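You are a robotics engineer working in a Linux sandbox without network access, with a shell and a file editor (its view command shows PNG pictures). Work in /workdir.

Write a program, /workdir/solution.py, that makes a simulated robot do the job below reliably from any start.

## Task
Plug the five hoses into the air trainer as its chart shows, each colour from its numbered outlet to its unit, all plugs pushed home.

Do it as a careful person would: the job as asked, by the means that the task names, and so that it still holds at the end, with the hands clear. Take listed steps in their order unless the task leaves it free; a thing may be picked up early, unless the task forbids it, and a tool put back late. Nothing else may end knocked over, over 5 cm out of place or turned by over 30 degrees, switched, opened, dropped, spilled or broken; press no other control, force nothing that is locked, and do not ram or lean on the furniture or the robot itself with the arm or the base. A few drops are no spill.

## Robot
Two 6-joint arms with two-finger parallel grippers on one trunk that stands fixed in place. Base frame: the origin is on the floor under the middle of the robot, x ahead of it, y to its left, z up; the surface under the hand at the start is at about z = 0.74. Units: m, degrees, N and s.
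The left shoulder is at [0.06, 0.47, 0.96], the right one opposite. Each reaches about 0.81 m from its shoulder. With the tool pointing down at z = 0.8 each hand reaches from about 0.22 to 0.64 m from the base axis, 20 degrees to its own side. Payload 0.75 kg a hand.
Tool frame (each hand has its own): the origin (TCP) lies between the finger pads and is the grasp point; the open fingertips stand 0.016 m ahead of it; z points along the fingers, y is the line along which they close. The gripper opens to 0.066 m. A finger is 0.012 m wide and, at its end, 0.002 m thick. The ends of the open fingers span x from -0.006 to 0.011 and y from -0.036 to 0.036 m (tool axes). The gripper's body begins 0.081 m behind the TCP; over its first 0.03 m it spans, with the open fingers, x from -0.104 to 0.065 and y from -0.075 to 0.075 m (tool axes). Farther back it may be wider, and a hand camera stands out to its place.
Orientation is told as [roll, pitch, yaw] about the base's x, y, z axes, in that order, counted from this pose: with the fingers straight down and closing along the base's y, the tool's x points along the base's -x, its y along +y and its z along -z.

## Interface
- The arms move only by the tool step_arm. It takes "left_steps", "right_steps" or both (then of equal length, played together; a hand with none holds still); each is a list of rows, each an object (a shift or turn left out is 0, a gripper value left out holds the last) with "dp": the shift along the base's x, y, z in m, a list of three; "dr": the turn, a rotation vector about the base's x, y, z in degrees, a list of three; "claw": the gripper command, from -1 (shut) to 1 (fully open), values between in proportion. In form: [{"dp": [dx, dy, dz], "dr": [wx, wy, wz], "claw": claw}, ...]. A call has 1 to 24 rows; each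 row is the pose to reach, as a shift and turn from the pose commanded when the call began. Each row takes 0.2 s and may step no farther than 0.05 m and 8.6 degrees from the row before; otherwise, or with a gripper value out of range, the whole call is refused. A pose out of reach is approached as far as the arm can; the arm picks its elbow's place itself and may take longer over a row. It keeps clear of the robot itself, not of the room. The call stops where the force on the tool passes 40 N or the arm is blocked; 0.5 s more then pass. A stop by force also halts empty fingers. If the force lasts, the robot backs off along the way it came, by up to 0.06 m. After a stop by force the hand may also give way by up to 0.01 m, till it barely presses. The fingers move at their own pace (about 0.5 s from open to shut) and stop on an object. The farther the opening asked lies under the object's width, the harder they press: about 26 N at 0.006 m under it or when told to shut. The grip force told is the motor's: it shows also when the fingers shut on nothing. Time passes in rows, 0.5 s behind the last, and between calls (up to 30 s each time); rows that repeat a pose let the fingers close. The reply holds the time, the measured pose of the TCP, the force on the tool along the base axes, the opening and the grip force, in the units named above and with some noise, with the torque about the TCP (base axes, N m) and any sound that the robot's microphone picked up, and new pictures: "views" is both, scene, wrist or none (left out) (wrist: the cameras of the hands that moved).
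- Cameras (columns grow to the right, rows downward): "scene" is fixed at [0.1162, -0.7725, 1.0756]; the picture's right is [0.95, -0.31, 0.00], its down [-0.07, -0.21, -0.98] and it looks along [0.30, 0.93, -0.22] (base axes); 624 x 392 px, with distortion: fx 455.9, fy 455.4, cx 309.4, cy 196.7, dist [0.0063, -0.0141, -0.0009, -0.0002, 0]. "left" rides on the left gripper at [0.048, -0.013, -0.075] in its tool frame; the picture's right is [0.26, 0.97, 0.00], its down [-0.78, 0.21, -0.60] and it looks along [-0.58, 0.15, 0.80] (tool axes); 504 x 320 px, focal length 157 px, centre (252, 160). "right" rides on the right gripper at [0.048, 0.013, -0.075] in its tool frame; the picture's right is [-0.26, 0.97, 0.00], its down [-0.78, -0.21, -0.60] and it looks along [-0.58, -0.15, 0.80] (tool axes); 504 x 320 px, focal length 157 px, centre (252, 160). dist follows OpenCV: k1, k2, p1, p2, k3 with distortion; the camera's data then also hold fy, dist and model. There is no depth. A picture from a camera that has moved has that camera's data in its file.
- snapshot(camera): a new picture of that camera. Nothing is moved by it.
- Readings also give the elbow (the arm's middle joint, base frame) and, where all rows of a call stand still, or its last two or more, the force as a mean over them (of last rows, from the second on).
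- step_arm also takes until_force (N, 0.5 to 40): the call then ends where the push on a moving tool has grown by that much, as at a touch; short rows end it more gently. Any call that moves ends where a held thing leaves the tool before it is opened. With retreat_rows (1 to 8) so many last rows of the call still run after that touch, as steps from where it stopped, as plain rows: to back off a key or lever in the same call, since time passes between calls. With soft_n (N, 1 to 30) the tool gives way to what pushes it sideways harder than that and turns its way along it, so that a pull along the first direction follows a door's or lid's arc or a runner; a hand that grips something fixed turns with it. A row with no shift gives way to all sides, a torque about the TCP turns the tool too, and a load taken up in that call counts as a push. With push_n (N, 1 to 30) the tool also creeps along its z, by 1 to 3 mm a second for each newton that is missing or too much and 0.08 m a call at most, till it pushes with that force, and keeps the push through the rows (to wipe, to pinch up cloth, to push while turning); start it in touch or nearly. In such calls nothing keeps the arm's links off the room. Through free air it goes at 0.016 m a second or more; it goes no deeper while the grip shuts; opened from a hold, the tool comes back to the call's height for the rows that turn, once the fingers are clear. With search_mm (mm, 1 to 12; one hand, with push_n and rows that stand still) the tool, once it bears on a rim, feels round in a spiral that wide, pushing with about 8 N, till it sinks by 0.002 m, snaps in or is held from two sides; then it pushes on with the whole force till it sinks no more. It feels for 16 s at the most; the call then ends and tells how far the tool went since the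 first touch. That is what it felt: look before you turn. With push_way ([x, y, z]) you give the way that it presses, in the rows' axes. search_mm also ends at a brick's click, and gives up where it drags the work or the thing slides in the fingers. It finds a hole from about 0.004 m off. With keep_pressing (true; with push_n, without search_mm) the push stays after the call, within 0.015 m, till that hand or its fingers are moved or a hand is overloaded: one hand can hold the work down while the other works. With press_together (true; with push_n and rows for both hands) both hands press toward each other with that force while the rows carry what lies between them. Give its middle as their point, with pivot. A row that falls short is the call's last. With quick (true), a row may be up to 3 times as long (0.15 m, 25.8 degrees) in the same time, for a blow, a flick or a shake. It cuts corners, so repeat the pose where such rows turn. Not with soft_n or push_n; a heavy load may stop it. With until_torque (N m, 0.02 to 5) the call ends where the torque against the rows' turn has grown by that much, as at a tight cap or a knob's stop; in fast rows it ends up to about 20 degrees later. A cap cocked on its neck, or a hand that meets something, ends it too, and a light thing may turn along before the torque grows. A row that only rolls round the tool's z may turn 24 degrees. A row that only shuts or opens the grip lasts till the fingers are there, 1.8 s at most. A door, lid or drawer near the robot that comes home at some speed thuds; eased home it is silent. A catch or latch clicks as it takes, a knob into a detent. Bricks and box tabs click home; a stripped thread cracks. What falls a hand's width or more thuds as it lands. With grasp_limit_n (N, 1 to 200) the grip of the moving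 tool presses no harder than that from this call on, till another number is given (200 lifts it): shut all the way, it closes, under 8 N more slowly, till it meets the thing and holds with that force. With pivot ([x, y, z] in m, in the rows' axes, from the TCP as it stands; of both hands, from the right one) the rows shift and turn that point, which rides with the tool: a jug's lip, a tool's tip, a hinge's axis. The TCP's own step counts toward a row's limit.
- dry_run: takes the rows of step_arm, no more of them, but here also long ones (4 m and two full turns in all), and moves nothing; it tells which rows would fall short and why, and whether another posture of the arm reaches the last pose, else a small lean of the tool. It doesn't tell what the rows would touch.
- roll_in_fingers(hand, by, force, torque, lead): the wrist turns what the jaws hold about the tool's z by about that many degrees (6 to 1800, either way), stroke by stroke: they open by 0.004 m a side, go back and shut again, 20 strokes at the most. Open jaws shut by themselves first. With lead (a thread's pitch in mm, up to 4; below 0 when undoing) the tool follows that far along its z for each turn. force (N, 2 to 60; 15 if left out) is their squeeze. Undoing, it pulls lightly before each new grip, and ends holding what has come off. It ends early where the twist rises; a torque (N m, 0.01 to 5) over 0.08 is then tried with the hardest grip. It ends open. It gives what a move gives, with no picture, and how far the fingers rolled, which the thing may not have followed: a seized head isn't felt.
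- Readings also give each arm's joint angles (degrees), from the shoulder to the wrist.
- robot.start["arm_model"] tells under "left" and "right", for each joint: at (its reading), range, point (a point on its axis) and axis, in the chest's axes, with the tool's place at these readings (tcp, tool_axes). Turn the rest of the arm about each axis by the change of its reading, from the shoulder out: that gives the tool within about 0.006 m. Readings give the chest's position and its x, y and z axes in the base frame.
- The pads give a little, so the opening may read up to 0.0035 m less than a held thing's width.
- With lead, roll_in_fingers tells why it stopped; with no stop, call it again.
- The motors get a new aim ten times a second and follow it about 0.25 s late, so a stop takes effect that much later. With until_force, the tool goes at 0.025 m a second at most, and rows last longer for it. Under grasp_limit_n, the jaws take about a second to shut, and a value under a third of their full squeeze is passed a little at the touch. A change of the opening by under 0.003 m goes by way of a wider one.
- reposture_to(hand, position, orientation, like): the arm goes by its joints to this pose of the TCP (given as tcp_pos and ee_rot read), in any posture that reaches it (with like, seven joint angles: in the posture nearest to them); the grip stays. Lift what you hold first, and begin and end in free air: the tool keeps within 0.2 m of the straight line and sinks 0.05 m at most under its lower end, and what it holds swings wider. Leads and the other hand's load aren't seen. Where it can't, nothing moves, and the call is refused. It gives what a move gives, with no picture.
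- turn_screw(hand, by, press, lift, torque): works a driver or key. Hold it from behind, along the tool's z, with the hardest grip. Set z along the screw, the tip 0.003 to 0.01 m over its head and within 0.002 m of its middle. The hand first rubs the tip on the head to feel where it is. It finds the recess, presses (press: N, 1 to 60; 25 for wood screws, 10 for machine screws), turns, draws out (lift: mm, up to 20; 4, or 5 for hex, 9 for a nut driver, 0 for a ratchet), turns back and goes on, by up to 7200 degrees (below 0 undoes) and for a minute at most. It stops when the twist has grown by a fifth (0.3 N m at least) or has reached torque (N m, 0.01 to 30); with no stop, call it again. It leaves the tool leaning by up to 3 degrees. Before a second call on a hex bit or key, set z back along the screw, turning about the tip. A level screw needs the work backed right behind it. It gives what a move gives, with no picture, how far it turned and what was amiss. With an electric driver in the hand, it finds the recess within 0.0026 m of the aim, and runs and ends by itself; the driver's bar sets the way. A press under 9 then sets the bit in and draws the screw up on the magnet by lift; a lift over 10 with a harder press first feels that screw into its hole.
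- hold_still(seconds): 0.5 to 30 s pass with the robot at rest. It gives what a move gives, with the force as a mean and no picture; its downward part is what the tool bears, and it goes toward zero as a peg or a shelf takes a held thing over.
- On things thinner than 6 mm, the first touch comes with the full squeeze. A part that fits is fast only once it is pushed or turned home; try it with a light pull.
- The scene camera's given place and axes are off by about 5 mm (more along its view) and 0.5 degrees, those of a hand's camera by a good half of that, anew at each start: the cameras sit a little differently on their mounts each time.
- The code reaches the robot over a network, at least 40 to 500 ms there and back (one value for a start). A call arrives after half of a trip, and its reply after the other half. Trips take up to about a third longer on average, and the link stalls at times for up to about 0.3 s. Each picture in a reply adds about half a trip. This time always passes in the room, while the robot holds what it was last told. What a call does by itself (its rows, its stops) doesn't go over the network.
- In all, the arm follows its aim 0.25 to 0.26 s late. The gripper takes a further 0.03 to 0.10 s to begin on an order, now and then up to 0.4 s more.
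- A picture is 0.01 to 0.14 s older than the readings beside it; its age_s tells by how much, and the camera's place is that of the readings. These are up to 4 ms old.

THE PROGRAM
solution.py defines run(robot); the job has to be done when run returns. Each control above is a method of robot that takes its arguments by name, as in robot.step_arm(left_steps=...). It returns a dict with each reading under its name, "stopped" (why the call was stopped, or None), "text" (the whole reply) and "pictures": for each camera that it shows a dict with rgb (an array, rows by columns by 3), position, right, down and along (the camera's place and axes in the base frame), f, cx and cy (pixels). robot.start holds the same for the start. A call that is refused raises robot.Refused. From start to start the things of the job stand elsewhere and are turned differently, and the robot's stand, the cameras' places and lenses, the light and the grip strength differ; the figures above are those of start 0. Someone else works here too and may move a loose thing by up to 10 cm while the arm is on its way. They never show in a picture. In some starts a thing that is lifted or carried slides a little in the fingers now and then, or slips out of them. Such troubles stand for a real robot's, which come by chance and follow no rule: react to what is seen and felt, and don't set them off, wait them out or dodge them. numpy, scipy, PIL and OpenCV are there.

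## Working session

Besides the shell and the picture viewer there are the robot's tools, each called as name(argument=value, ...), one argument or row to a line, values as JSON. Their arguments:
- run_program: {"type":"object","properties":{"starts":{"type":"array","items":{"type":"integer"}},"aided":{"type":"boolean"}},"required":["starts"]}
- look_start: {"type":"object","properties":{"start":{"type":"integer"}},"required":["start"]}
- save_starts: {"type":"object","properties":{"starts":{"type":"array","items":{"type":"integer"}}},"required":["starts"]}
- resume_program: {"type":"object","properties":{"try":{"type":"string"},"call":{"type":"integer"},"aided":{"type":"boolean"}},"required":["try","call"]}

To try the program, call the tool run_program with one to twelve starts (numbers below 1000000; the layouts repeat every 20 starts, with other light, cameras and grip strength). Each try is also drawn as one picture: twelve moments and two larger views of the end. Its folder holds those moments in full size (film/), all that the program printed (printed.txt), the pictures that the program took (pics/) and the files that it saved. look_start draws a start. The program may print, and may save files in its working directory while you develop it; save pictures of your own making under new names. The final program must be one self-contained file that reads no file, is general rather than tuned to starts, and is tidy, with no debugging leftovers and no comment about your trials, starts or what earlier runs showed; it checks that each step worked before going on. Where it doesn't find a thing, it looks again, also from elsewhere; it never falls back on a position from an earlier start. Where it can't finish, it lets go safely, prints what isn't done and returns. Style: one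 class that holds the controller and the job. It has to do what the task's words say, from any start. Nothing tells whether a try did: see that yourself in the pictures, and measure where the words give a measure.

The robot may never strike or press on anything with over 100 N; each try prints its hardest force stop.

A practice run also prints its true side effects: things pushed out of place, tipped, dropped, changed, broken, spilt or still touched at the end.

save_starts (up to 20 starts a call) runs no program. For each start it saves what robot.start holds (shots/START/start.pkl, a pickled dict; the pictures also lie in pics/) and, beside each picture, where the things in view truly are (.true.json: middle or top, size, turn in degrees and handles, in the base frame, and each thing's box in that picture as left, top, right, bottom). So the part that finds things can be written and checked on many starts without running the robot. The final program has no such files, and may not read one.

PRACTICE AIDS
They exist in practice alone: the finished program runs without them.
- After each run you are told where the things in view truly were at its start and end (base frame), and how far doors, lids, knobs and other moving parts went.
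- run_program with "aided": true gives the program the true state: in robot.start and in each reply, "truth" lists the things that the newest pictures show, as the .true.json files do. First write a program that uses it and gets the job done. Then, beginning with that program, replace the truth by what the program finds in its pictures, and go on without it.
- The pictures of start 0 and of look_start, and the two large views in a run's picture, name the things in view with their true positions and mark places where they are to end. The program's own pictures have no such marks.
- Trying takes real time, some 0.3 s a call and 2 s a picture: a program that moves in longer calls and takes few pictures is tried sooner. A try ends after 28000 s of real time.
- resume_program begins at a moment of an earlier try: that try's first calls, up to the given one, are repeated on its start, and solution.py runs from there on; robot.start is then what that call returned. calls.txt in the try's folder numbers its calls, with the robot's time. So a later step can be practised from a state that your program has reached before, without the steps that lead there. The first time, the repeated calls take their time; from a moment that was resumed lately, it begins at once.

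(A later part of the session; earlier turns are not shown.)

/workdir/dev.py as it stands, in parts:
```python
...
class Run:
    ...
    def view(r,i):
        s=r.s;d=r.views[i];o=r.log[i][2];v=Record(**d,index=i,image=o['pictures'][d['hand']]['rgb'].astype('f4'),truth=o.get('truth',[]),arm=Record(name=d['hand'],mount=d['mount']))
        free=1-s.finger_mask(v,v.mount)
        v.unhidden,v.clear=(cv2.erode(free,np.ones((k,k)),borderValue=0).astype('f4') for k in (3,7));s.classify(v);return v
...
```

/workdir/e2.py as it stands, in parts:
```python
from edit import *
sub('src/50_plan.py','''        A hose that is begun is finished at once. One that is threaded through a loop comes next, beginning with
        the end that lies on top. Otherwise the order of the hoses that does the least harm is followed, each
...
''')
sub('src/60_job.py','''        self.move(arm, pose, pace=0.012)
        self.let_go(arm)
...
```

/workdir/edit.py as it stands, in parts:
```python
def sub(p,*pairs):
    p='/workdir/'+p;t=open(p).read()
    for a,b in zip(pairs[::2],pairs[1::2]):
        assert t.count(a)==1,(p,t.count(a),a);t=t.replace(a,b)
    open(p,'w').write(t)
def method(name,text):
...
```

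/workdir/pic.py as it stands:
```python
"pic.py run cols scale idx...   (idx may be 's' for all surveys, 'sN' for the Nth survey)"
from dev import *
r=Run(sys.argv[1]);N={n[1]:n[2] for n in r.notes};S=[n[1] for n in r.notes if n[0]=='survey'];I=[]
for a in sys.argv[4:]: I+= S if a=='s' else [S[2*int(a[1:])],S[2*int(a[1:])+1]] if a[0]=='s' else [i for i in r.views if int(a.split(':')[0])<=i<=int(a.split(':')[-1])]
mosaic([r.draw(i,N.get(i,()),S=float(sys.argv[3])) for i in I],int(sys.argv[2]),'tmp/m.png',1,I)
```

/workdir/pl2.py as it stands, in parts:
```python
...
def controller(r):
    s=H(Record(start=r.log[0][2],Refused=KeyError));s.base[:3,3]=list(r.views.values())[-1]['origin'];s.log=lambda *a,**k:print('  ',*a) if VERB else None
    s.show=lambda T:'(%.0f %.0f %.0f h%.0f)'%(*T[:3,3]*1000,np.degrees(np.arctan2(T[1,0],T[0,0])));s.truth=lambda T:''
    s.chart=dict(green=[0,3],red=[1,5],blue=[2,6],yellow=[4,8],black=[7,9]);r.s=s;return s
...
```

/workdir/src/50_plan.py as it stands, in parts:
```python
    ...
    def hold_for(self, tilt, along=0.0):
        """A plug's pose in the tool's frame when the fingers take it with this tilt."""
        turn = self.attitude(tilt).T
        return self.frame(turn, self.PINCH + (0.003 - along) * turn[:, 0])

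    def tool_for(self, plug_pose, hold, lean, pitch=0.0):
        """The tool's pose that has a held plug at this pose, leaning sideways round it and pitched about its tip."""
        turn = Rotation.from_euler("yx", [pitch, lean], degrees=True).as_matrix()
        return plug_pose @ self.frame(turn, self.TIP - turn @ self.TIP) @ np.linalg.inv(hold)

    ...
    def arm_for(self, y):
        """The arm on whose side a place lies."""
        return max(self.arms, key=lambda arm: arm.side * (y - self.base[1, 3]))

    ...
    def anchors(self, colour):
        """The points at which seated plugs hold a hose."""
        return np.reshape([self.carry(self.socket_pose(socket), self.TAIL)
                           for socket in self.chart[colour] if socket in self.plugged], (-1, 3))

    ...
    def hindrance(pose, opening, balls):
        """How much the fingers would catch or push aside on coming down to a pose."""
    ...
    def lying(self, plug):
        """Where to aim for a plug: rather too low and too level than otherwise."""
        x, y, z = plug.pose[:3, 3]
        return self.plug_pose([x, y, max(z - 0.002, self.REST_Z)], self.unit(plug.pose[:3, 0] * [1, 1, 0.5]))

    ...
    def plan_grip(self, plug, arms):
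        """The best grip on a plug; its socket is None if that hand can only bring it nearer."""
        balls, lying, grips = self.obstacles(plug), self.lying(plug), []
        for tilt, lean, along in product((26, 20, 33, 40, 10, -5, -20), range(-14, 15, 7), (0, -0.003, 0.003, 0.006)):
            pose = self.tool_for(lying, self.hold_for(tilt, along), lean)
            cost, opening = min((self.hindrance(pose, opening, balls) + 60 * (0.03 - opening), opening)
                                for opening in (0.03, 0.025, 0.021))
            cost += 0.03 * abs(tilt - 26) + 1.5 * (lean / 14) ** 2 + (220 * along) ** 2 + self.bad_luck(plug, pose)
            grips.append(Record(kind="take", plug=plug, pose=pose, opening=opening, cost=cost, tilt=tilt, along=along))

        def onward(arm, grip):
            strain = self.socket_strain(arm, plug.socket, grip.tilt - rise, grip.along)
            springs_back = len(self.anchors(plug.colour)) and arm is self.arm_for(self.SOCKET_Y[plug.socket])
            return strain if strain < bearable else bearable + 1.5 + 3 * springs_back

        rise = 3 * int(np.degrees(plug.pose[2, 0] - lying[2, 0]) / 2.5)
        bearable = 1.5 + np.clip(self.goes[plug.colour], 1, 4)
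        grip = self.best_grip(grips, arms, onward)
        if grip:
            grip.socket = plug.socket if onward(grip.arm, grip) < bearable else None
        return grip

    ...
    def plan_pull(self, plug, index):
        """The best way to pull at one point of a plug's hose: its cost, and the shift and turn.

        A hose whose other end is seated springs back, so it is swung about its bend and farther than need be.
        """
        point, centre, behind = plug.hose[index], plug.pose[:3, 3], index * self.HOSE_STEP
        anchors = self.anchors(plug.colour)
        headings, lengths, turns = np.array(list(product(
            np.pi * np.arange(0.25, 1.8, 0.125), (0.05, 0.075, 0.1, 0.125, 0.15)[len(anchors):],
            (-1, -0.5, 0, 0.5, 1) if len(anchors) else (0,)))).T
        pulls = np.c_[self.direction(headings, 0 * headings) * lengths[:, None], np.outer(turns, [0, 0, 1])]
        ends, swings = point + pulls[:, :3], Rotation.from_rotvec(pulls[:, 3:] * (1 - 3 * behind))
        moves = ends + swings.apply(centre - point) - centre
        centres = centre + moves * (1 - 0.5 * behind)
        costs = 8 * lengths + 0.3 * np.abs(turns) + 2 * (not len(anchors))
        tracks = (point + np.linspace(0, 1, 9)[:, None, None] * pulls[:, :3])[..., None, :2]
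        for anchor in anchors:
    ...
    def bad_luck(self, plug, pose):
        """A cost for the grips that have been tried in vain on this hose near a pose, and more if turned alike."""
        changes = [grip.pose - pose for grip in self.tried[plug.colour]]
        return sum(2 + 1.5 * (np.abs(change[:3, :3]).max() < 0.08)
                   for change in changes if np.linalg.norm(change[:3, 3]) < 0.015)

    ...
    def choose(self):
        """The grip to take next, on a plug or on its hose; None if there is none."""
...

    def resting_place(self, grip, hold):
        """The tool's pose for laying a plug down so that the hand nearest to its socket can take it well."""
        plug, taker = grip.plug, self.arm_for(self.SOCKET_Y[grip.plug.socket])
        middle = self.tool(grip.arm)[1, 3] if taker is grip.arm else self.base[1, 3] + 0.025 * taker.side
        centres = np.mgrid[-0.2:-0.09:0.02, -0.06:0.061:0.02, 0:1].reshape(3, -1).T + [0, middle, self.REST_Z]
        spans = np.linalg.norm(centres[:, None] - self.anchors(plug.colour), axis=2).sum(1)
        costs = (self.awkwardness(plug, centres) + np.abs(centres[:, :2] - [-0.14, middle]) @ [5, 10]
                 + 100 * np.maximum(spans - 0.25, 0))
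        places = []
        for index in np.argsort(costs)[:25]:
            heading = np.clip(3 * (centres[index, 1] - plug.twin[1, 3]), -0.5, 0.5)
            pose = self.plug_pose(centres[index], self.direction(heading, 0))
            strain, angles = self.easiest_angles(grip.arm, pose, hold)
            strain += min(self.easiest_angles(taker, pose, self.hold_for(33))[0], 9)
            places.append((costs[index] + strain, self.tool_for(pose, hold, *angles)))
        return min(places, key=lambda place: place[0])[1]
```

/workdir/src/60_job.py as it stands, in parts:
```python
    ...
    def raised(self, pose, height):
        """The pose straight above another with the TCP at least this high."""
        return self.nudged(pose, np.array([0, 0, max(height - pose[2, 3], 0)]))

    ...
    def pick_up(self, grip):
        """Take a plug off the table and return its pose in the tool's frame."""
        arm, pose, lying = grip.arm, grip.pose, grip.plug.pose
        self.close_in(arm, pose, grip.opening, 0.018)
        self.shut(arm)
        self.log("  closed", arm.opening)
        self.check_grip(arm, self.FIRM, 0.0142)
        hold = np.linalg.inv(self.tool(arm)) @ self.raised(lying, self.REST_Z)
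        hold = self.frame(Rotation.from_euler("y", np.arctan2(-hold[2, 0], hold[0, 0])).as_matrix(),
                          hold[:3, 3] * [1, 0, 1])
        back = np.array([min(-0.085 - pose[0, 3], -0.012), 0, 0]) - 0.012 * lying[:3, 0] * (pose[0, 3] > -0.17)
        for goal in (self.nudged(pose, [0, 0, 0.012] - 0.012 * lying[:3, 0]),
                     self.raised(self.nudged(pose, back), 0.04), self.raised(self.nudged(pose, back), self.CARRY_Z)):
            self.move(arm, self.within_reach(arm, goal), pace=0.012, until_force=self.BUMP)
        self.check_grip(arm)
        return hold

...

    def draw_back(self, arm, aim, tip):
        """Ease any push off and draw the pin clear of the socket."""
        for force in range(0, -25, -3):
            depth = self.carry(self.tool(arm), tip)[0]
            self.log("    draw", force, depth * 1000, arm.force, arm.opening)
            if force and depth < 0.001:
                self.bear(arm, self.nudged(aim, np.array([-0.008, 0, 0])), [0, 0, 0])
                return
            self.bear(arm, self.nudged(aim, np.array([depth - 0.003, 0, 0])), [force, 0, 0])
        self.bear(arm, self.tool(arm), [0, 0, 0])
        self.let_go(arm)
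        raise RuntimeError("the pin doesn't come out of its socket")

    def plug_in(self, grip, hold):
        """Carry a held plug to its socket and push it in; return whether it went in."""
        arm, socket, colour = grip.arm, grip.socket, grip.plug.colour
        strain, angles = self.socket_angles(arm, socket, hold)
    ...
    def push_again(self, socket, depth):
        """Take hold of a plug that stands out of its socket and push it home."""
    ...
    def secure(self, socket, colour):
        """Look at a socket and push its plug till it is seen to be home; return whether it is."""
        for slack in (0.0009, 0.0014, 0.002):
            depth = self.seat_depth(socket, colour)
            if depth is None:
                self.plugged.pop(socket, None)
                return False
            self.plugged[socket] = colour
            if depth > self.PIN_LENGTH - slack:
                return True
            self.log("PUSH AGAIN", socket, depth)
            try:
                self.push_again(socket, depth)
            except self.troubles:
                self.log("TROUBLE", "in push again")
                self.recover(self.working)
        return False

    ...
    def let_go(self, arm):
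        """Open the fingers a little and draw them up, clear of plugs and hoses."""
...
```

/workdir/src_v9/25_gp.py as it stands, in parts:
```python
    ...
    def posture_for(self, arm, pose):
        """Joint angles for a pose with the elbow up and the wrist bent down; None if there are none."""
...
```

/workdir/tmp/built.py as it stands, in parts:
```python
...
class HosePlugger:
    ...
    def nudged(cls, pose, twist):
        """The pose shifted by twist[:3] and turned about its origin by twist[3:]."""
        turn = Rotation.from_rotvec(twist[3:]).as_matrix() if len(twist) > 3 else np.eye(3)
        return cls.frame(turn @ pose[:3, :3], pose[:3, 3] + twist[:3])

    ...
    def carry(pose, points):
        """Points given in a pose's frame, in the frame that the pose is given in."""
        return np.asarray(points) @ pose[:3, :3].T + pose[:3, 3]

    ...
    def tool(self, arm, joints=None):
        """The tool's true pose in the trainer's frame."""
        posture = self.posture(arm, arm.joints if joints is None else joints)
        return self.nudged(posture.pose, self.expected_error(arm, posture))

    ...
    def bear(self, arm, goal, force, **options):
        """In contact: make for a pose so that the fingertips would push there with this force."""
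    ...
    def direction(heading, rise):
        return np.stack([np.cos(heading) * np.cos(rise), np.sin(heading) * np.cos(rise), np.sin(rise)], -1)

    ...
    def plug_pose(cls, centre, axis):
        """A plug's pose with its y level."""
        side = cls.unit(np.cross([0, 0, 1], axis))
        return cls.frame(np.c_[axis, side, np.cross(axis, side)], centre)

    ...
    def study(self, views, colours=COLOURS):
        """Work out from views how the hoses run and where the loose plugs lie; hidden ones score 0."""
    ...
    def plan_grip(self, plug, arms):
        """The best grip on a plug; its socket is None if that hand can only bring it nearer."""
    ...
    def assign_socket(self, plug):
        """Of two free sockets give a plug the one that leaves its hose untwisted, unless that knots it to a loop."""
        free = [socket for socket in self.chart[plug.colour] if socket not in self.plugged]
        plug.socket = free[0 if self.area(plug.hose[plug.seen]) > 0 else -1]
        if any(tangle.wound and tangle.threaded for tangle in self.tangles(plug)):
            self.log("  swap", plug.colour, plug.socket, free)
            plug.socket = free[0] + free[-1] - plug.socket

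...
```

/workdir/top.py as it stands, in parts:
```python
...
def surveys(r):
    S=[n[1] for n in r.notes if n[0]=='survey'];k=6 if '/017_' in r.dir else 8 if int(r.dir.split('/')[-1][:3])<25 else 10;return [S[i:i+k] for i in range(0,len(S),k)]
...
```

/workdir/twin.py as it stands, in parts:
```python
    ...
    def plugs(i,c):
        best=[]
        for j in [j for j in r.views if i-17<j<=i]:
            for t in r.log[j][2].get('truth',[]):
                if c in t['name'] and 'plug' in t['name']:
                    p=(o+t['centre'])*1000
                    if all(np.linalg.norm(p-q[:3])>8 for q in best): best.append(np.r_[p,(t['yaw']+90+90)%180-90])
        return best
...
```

```bash
cd /workdir && cat > tmp/e.py <<'E'
import sys;sys.path.insert(0,'/workdir')
from edit import *
method('draw_back','''
    def draw_back(self, arm, aim, tip):
        """Ease any push off and draw the pin clear of the socket, ever harder while it sticks."""
        force, depth = 0, self.carry(self.tool(arm), tip)[0]
        for _ in range(9):
            self.bear(arm, self.nudged(aim, np.array([depth - 0.003, 0, 0])), [-force, 0, 0])
            before, depth = depth, self.carry(self.tool(arm), tip)[0]
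            self.log("    draw", force, depth * 1000, arm.force, arm.opening)
            if depth < 0.001:
                self.bear(arm, self.nudged(aim, np.array([min(depth, -0.008), 0, 0])), [0, 0, 0])
                return
            force = force + 3 if before - depth < 0.004 else 3
        self.bear(arm, self.tool(arm), [0, 0, 0])
        self.let_go(arm)
        raise RuntimeError("the pin doesn't come out of its socket")
''')
sub('src/60_job.py','''        back = np.array([min(-0.085 - pose[0, 3], -0.012), 0, 0]) - 0.012 * lying[:3, 0] * (pose[0, 3] > -0.17)
        for goal in (self.nudged(pose, [0, 0, 0.012] - 0.012 * lying[:3, 0]),
                     self.raised(self.nudged(pose, back), 0.04), self.raised(self.nudged(pose, back), self.CARRY_Z)):
''','''        clear = self.nudged(pose, self.way_out(grip.plug))
        for goal in (self.nudged(pose, [0, 0, 0.012] - 0.012 * lying[:3, 0]),
                     self.raised(clear, 0.04), self.raised(clear, self.CARRY_Z)):
''','''            if depth > self.PIN_LENGTH - slack:
''','''            if -slack < depth - self.PIN_LENGTH < 2 * slack:
''','''                self.push_again(socket, depth)
''','''                self.push_again(socket, min(depth, self.PIN_LENGTH))
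''')
sub('src/50_plan.py','''        for tilt, lean, along in product((26, 20, 33, 40, 10, -5, -20), range(-14, 15, 7), (0, -0.003, 0.003, 0.006)):
            pose = self.tool_for(lying, self.hold_for(tilt, along), lean)
            cost, opening = min((self.hindrance(pose, opening, balls) + 60 * (0.03 - opening), opening)
                                for opening in (0.03, 0.025, 0.021))
            cost += 0.03 * abs(tilt - 26) + 1.5 * (lean / 14) ** 2 + (220 * along) ** 2 + self.bad_luck(plug, pose)
''','''        skews = (0, -0.25 * np.sign(lying[1, 0])) if lying[0, 0] < 0.75 else (0,)
        for tilt, lean, along, skew in product((26, 20, 33, 40, 10, -5, -20), range(-14, 15, 7),
                                               (0, -0.003, 0.003, 0.006), skews):
            pose = self.tool_for(self.nudged(lying, np.array([0, 0, 0, 0, 0, skew])), self.hold_for(tilt, along), lean)
            cost, opening = min((self.hindrance(pose, opening, balls) + 60 * (0.03 - opening), opening)
                                for opening in ((0.03, 0.026) if skew else (0.03, 0.025, 0.021)))
            cost += (0.03 * abs(tilt - 26) + 1.5 * (lean / 14) ** 2 + (220 * along) ** 2 + 7 * abs(skew)
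                     + self.bad_luck(plug, pose))
''','''    def resting_place(self, grip, hold):''','''    def way_out(self, plug):
        """The shift by which a plug is drawn back before it is lifted, so that its nose scoops up no hose."""
        x, nose = plug.pose[0, 3], self.carry(plug.pose, np.outer([0.4, 0.7, 1], self.TIP))
        others = np.vstack([hose for colour, hose in self.hoses.items() if colour != plug.colour])
        shifts = [min(-0.08 - x, -0.012), 0, 0] - np.outer(np.arange(x > -0.165, 5), 0.012 * plug.pose[:3, 0] * [1, 1, 0])
        gaps = np.linalg.norm((shifts[:, None, None] + nose[:, None] - others)[..., :2], axis=3).min((1, 2))
        return shifts[np.argmax(gaps > 0.012)]

    def resting_place(self, grip, hold):''')
E
python tmp/e.py && sed -i 's/np.arange(x > -0.165, 5)/np.arange(int(x > -0.165), 5)/' src/50_plan.py && ./build.sh && cat > wo.py <<'E'
from pl2 import *
np.set_printoptions(precision=3,suppress=True)
for a in sys.argv[2:]:
    n,k=a.split(':');r=Run(sys.argv[1]+'_start'+n);s=controller(r)
    I=[x for x in surveys(r) if x[0]<=int(k)][-1];V=[r.view(i) for i in I+([int(k)] if int(k) in r.views and int(k) not in I else [])];s.plugged=V[0].plugged;s.study(V)
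    t=time.time();g=s.choose();print(a,g.kind,g.arm.name,getattr(g,'tilt',''),getattr(g,'socket',''),'%.1f'%g.cost,s.show(g.plug.pose),'tool h%.0f'%np.degrees(np.arctan2(-g.pose[0,1],g.pose[1,1])),s.way_out(g.plug),'%.1fs'%(time.time()-t))
E
python wo.py 026 103:647 103:733 105:54 106:600 108:550 101:130
```

```text
103:647 take right 26 None 4.0 (-172 115 8 h67) tool h67 [-0.012  0.     0.   ] 0.5s
103:733 take left 26 1 2.0 (-121 123 10 h44) tool h45 [-0.038 -0.025  0.   ] 0.3s
105:54 take right 26 9 1.9 (-76 -213 9 h29) tool h29 [-0.022 -0.006  0.   ] 0.3s
106:600 take left 26 1 1.2 (-148 109 11 h57) tool h58 [-0.018 -0.01   0.   ] 0.4s
108:550 tug left   18.5 (-43 155 8 h14) tool h-100 [-0.049 -0.003  0.   ] 0.5s
101:130 take right 26 7 5.3 (-58 -218 30 h36) tool h38 [-0.031 -0.007  0.   ] 0.1s
```

```bash
cd /workdir && cat > tmp/t.py <<'E'
import sys;sys.path.insert(0,'/workdir')
from pl2 import *
np.set_printoptions(precision=1,suppress=True)
r=Run('026_start103');s=controller(r)
I=[x for x in surveys(r) if x[0]<=647][-1];V=[r.view(i) for i in I+[647]];s.plugged=V[0].plugged;s.study(V)
p=s.plugs[0];s.assign_socket(p);L=s.arms[0]
for h in (60,66,72,78,84,90):
    p.pose=s.plug_pose(p.pose[:3,3],s.direction(np.radians(h),0));g=s.plan_grip(p,[L])
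    print(h,g.tilt,g.socket,'%.1f'%g.cost,'tool h%.0f'%np.degrees(np.arctan2(-g.pose[0,1],g.pose[1,1])),np.degrees(s.posture_for(L,g.pose)))
E
python tmp/t.py; grep -n "def posture_for" -A22 src/25_gp.py
```

```text
60 33 1 3.2 tool h46 [ 67.2  63.   50.  -33.7  77.4 125.5]
66 33 1 3.9 tool h52 [ 67.9  61.7  53.7 -36.5  74.6 136.8]
72 33 1 5.6 tool h58 [ 67.6  65.1  46.5 -34.7  80.7 139. ]
78 -5 None 7.9 tool h78 [ 53.9  53.3  63.    4.3  60.4 129.8]
84 -5 None 7.9 tool h84 [ 54.   53.1  63.6   3.9  59.7 136.1]
90 -5 None 7.9 tool h90 [ 54.2  52.8  64.1   3.4  59.  142.5]
50:    def posture_for(self, arm, pose):
51-        """Joint angles for a pose with the elbow up and the wrist bent down; None if there are none."""
52-        joints, reached = self.inverse(arm, np.linalg.inv(self.base) @ pose, arm.home_joints)
53-        if not reached:
54-            return None
55-        if joints[4] < 0:
56-            joints = joints * [1, 1, 1, 1, -1, 1] + [0, 0, 0, np.pi, 0, np.pi]
57-        joints = self.joints_for(arm, pose, (joints + np.pi) % (2 * np.pi) - np.pi, 2)
58-        if joints is None or joints[4] < 0.12 or joints[2] < 0.35:
59-            return None
60-        return joints if np.all((joints > arm.limits[:, 0] + 0.1) & (joints < arm.limits[:, 1] - 0.04)) else None
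61-
62-    def locate(self, view):
63-        """Give a view its true camera pose, and learn from it."""
64-        arm = view.arm
65-        posture = self.posture(arm, view.joints)
66-        covariance = self.error_covariance([posture], [posture])
67-        if arm.fixes:
68-            shared = self.error_covariance([posture], arm.fixes)
69-            covariance = covariance - shared @ np.linalg.solve(arm.gram, shared.T)
70-        covariance = covariance + covariance.T + np.diag([3e-4 ** 2] * 3 + [1.5e-3 ** 2] * 3)
71-        tool = self.tool(arm, view.joints)
72-        unsure = np.trace(covariance[:3, :3]) > 0.002 ** 2 or np.trace(covariance[3:, 3:]) > 0.012 ** 2
```

```bash
cd /workdir && cat > tmp/e.py <<'E'
import sys;sys.path.insert(0,'/workdir')
from edit import *
sub('src/50_plan.py','''            springs_back = len(self.anchors(plug.colour)) and arm is self.arm_for(self.SOCKET_Y[plug.socket])
            return strain if strain < bearable else bearable + 1.5 + 3 * springs_back
''','''            return strain if strain < bearable else bearable + 1.5 + 3 * len(self.anchors(plug.colour))
''','''        spans = np.linalg.norm(centres[:, None] - self.anchors(plug.colour), axis=2).sum(1)
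''','''        anchors = self.anchors(plug.colour)
        spans = np.linalg.norm(centres[:, None] - anchors, axis=2).sum(1)
''','''            heading = np.clip(3 * (centres[index, 1] - plug.twin[1, 3]), -0.5, 0.5)
''','''            heading = np.clip(3 * (centres[index, 1] - plug.twin[1, 3]), -0.5, 0.5) * (1 + 0.8 * len(anchors))
''')
E
python tmp/e.py && ./build.sh && python wo.py 026 103:647; sh dv.sh 026_start134 425 520 150 | grep -v "  at " | head -40; sh dv.sh 026_start101 120 250 150 | grep -v -E "  at |drawback [0-9]" | head -60
```

```text
103:647 take left 33 1 4.6 (-172 115 8 h67) tool h53 [-0.012  0.     0.   ] 0.6s
432 survey {9: 'black', 7: 'black', 8: 'yellow', 4: 'yellow', 6: 'blue', 2: 'blue'} 4
432   swap green 3 [0, 3]
432   swap green 0 [0, 3]
432   green 3 (-156.4 151.7 7.6 h116 p0) score 0.66 drawback -12.0 snag 0
432     take left t20 s3 cost 7.5 total -3.9
432     tug left at [-119.71   25.85   23.85] by [35.36 35.36  0.  ] cost 10.2 total -1.1
432   red 5 (-88.7 263.0 7.5 h-28 p0) score 0.81 drawback 0.0 snag 0
432   green 0 (-196.7 160.9 9.2 h148 p9) score 0.90 drawback 8.0 snag 0
432   red 1 (-63.6 310.4 7.9 h-27 p2) score 0.83 drawback 17.0 snag 0
432 TAKE green 3 3 left
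436 again (-157.6 151.2 8.6 h114 p-3) 0.68
436 refined (-156.4 150.5 8.4 h108 p-2) true(-156.4 151.1 8.1 h-66 p0)
436   grip 20 0.021 3 cost 5.2 [-155.59  152.86   19.48]
443   closed 0.0135
450 TROUBLE the left hand was stopped: stopped in row 1 (left hand): the held thing left the tool; the commanded pose is now the measured one
473 survey {9: 'black', 7: 'black', 8: 'yellow', 4: 'yellow', 6: 'blue', 2: 'blue'} 4
473   green 0 (-52.0 62.9 10.4 h-4 p-17) score 0.46 drawback 0.0 snag 0
473     take left t33 s0 cost 1.1 total 2.2
473   green 3 (-62.6 3.2 8.2 h-12 p-1) score 0.64 drawback 13.0 snag 1
473   red 5 (-89.2 262.9 7.7 h-26 p-1) score 0.86 drawback 19.2 snag 0
473   red 1 (-63.9 310.5 7.5 h-29 p0) score 0.85 drawback 36.2 snag 0
473 TAKE green 0 0 left
476 again (-50.9 63.6 10.2 h-3 p-15) 0.46
476 refined (-53.7 62.4 10.2 h-5 p-15) true(-53.9 62.2 10.5 h173 p-14)
476   grip 33 0.03 0 cost 0.8 [-58.82  64.21  20.43]
482   closed 0.0135
489 hold 0.0135 (-37.7 301.2 50.5 h-90 p74) (-37.7 301.0 50.7 h-105 p71) true(-34.8 301.6 49.1 h181 p1)
490 lay (-140.0 239.4 11.5 h29 p-0)
516 survey {9: 'black', 7: 'black', 8: 'yellow', 4: 'yellow', 6: 'blue', 2: 'blue'} 4
516   green 0 (-138.2 244.7 10.4 h32 p8) score 0.75 drawback -6.0 snag 0
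516     take left t33 s0 cost 0.6 total -4.9
516   red 5 (-88.4 264.0 7.8 h-31 p1) score 0.80 drawback 0.0 snag 0
516   green 3 (-111.7 222.2 8.6 h44 p3) score 0.79 drawback 6.1 snag 0
516   red 1 (-64.0 310.6 7.9 h-28 p2) score 0.82 drawback 17.0 snag 0
516 TAKE green 0 0 left
520 again (-137.3 247.0 8.8 h31 p2) 0.86
520 refined (-139.3 244.4 8.0 h33 p2) true(-138.7 244.9 7.9 h211 p2)
520   grip 33 0.03 0 cost 0.3 [-145.25  240.51   18.9 ]
128 survey {9: 'black'} 9
128   black 7 (-58.2 -218.0 30.3 h36 p-16) score 0.69 drawback -16.0 snag 0
128     take right t26 s7 cost 5.2 total -10.2
128     unplug right t33 sNone cost 22.3 total 6.9
128 TAKE black 7 7 right
131 again (-58.4 -218.1 29.8 h39 p-17) 0.80
131 refined (-59.7 -220.3 28.8 h44 p-10) true(-60.4 -220.4 29.4 h38 p-9)
131   grip 20 0.021 7 cost 7.2 [ -61.83 -218.27   38.58]
140   closed 0.0
140 TROUBLE the fingers stand 0.0000 m apart and have no proper hold
163 survey {9: 'black'} 9
163   black 7 (-60.8 -216.3 16.0 h43 p-23) score 0.66 drawback -16.0 snag 0
163     take right t20 s7 cost 5.8 total -9.6
163     unplug right t33 sNone cost 22.3 total 6.9
163 TAKE black 7 7 right
166 again (-59.8 -216.1 14.8 h44 p-24) 0.70
166 refined (-62.3 -218.7 15.5 h47 p-14) true(-62.3 -218.4 15.5 h43 p-14)
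166   grip 10 0.021 7 cost 6.5 [ -64.83 -217.09   25.45]
172   closed 0.0139
179 hold 0.0135 (-37.7 -71.6 48.9 h-0 p-0) (-38.2 -71.6 48.5 h-0 p-3) true(-33.0 -71.0 44.1 h1 p6)
186   aimed (8, 0) [-4.01  1.52 -0.14] [-10.7  -8.5   3.2]
187     push 1 [ -3.12 -70.57  45.36] [-13.23  -9.39   2.72] 0.0139 False 
188     push 3 [ -0.46 -71.82  45.82] [-10.5   -4.39  -2.12] 0.0139 False 
189     push 5 [  0.5  -72.25  46.54] [-12.88  -5.66  -5.54] 0.0135 False 
190     push 7 [  2.55 -72.06  47.05] [-15.73  -6.57   1.11] 0.0135 False 
191     push 9 [  3.5  -71.69  46.34] [-22.14 -11.45   5.18] 0.0139 False 
192     push 11 [  3.45 -71.76  46.45] [-19.73  -4.59  -2.66] 0.0139 False 
193     push 13 [  3.46 -71.79  46.56] [-20.02  -2.82  -2.35] 0.0139 False 
194     push 15 [  3.53 -71.9   46.51] [-23.21  -6.07  -3.01] 0.0139 False 
196 face 0.0135 (-25.2 -71.8 47.2 h0 p-1) (-25.2 -72.3 48.2 h0 p-0) true(-18.0 -71.0 44.0 h2 p11)
196     draw 0 3.3525701456202683 [-11.22  -4.99   4.12] 0.0135
197     draw -3 3.2541532928482932 [-0.43  3.18 -0.6 ] 0.0135
198     draw -6 2.8659995344673255 [ 4.39  4.54 -1.52] 0.0135
199     draw -9 2.565912586890467 [ 5.8   3.04 -3.18] 0.0135
200     draw -12 1.8766804097317507 [ 9.82  4.42 -1.62] 0.0135
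201     draw -15 -2.426797998492103 [ 6.67 -1.3  -0.99] 0.0135
204   aimed (8, 0) [-2.42 -0.31  0.13] [-6.8 -3.   4.8]
205     push 1 [ -1.21 -71.9   45.5 ] [-12.33  -9.32   3.86] 0.0135 False 
206     push 3 [ -1.48 -72.02  46.26] [-10.39  -3.72  -5.76] 0.0135 False 
207     push 5 [ -1.16 -71.98  46.2 ] [-11.05  -2.86  -2.59] 0.0135 False 
208     push 7 [ -0.35 -72.41  46.22] [-10.58  -1.    -3.73] 0.0135 False 
209     push 9 [  0.14 -72.51  46.42] [-12.52  -2.13  -4.63] 0.0135 False 
210     push 11 [  1.03 -72.84  47.92] [-17.23  -5.64  -4.4 ] 0.0135 False 
211     push 13 [  2.04 -72.06  46.83] [-23.88 -10.09   6.1 ] 0.0139 False 
212     push 15 [  2.12 -72.32  46.88] [-22.06  -3.55  -1.04] 0.0135 False 
214 face 0.0135 (-25.2 -72.1 47.5 h-0 p-1) (-25.2 -72.2 48.1 h-0 p-0) true(-18.0 -71.0 43.0 h2 p12)
214     draw 0 1.9489122312325753 [-10.45  -5.21   1.71] 0.0135
215     draw -3 1.8854394370417769 [ 0.79  4.34 -0.31] 0.0135
216     draw -6 1.740026374051181 [ 4.01  3.37 -0.98] 0.0135
217     draw -9 1.2165145446646208 [ 6.53  3.2  -2.68] 0.0135
218     draw -12 -0.25286157074123905 [10.02  4.43 -1.71] 0.0135
226   aimed (8, 0) [-1.87 -0.47 -1.01] [-4.9 -5.5 -0.8]
227     push 1 [ -1.64 -72.35  46.54] [-11.77  -9.63   4.42] 0.0135 False 
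228     push 3 [ -1.64 -72.38  46.63] [-6.91 -0.84 -0.94] 0.0135 False 
229     push 5 [ -1.55 -72.48  46.73] [-8.89 -2.68 -2.86] 0.0135 False 
230     push 7 [ -1.04 -72.35  46.84] [-10.56  -1.68  -2.44] 0.0135 False 
231     push 9 [ -0.45 -72.6   46.94] [-12.06  -1.89  -3.59] 0.0135 False 
232     push 11 [ -0.03 -72.49  47.35] [-10.97   1.57  -4.91] 0.0135 False 
234 face 0.0135 (-25.2 -72.4 47.9 h-0 p-0) (-25.2 -72.3 47.4 h0 p1) true(-19.0 -71.0 42.9 h3 p13)
234     draw 0 0.045297182428842564 [-6.87 -3.1  -2.81] 0.0135
```

```bash
cd /workdir && python pic.py 026_start134 2 1.2 476 489 && cp tmp/m.png tmp/m1.png && python pic.py 026_start101 2 1.2 179 196 && python -c "
import cv2,numpy as np
cv2.imwrite('tmp/m.png',np.vstack([cv2.imread('tmp/m1.png'),cv2.imread('tmp/m.png')]))"
```

```text
(no output)
```

View /workdir/tmp/m.png

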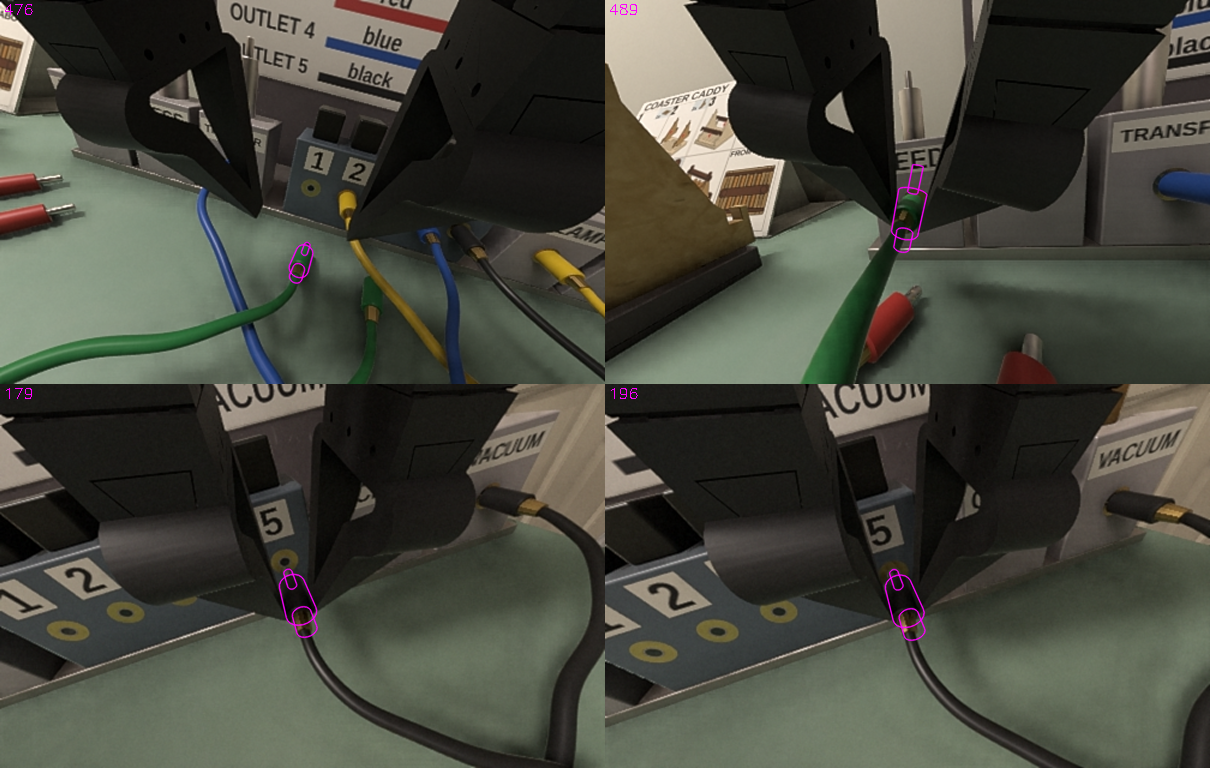

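```bash
cd /workdir && cp -r src src_v10; df -h . | tail -1; du -sh runs
```

```text
/dev/vda        252G   13G   69G  16% /
11G	runs
```

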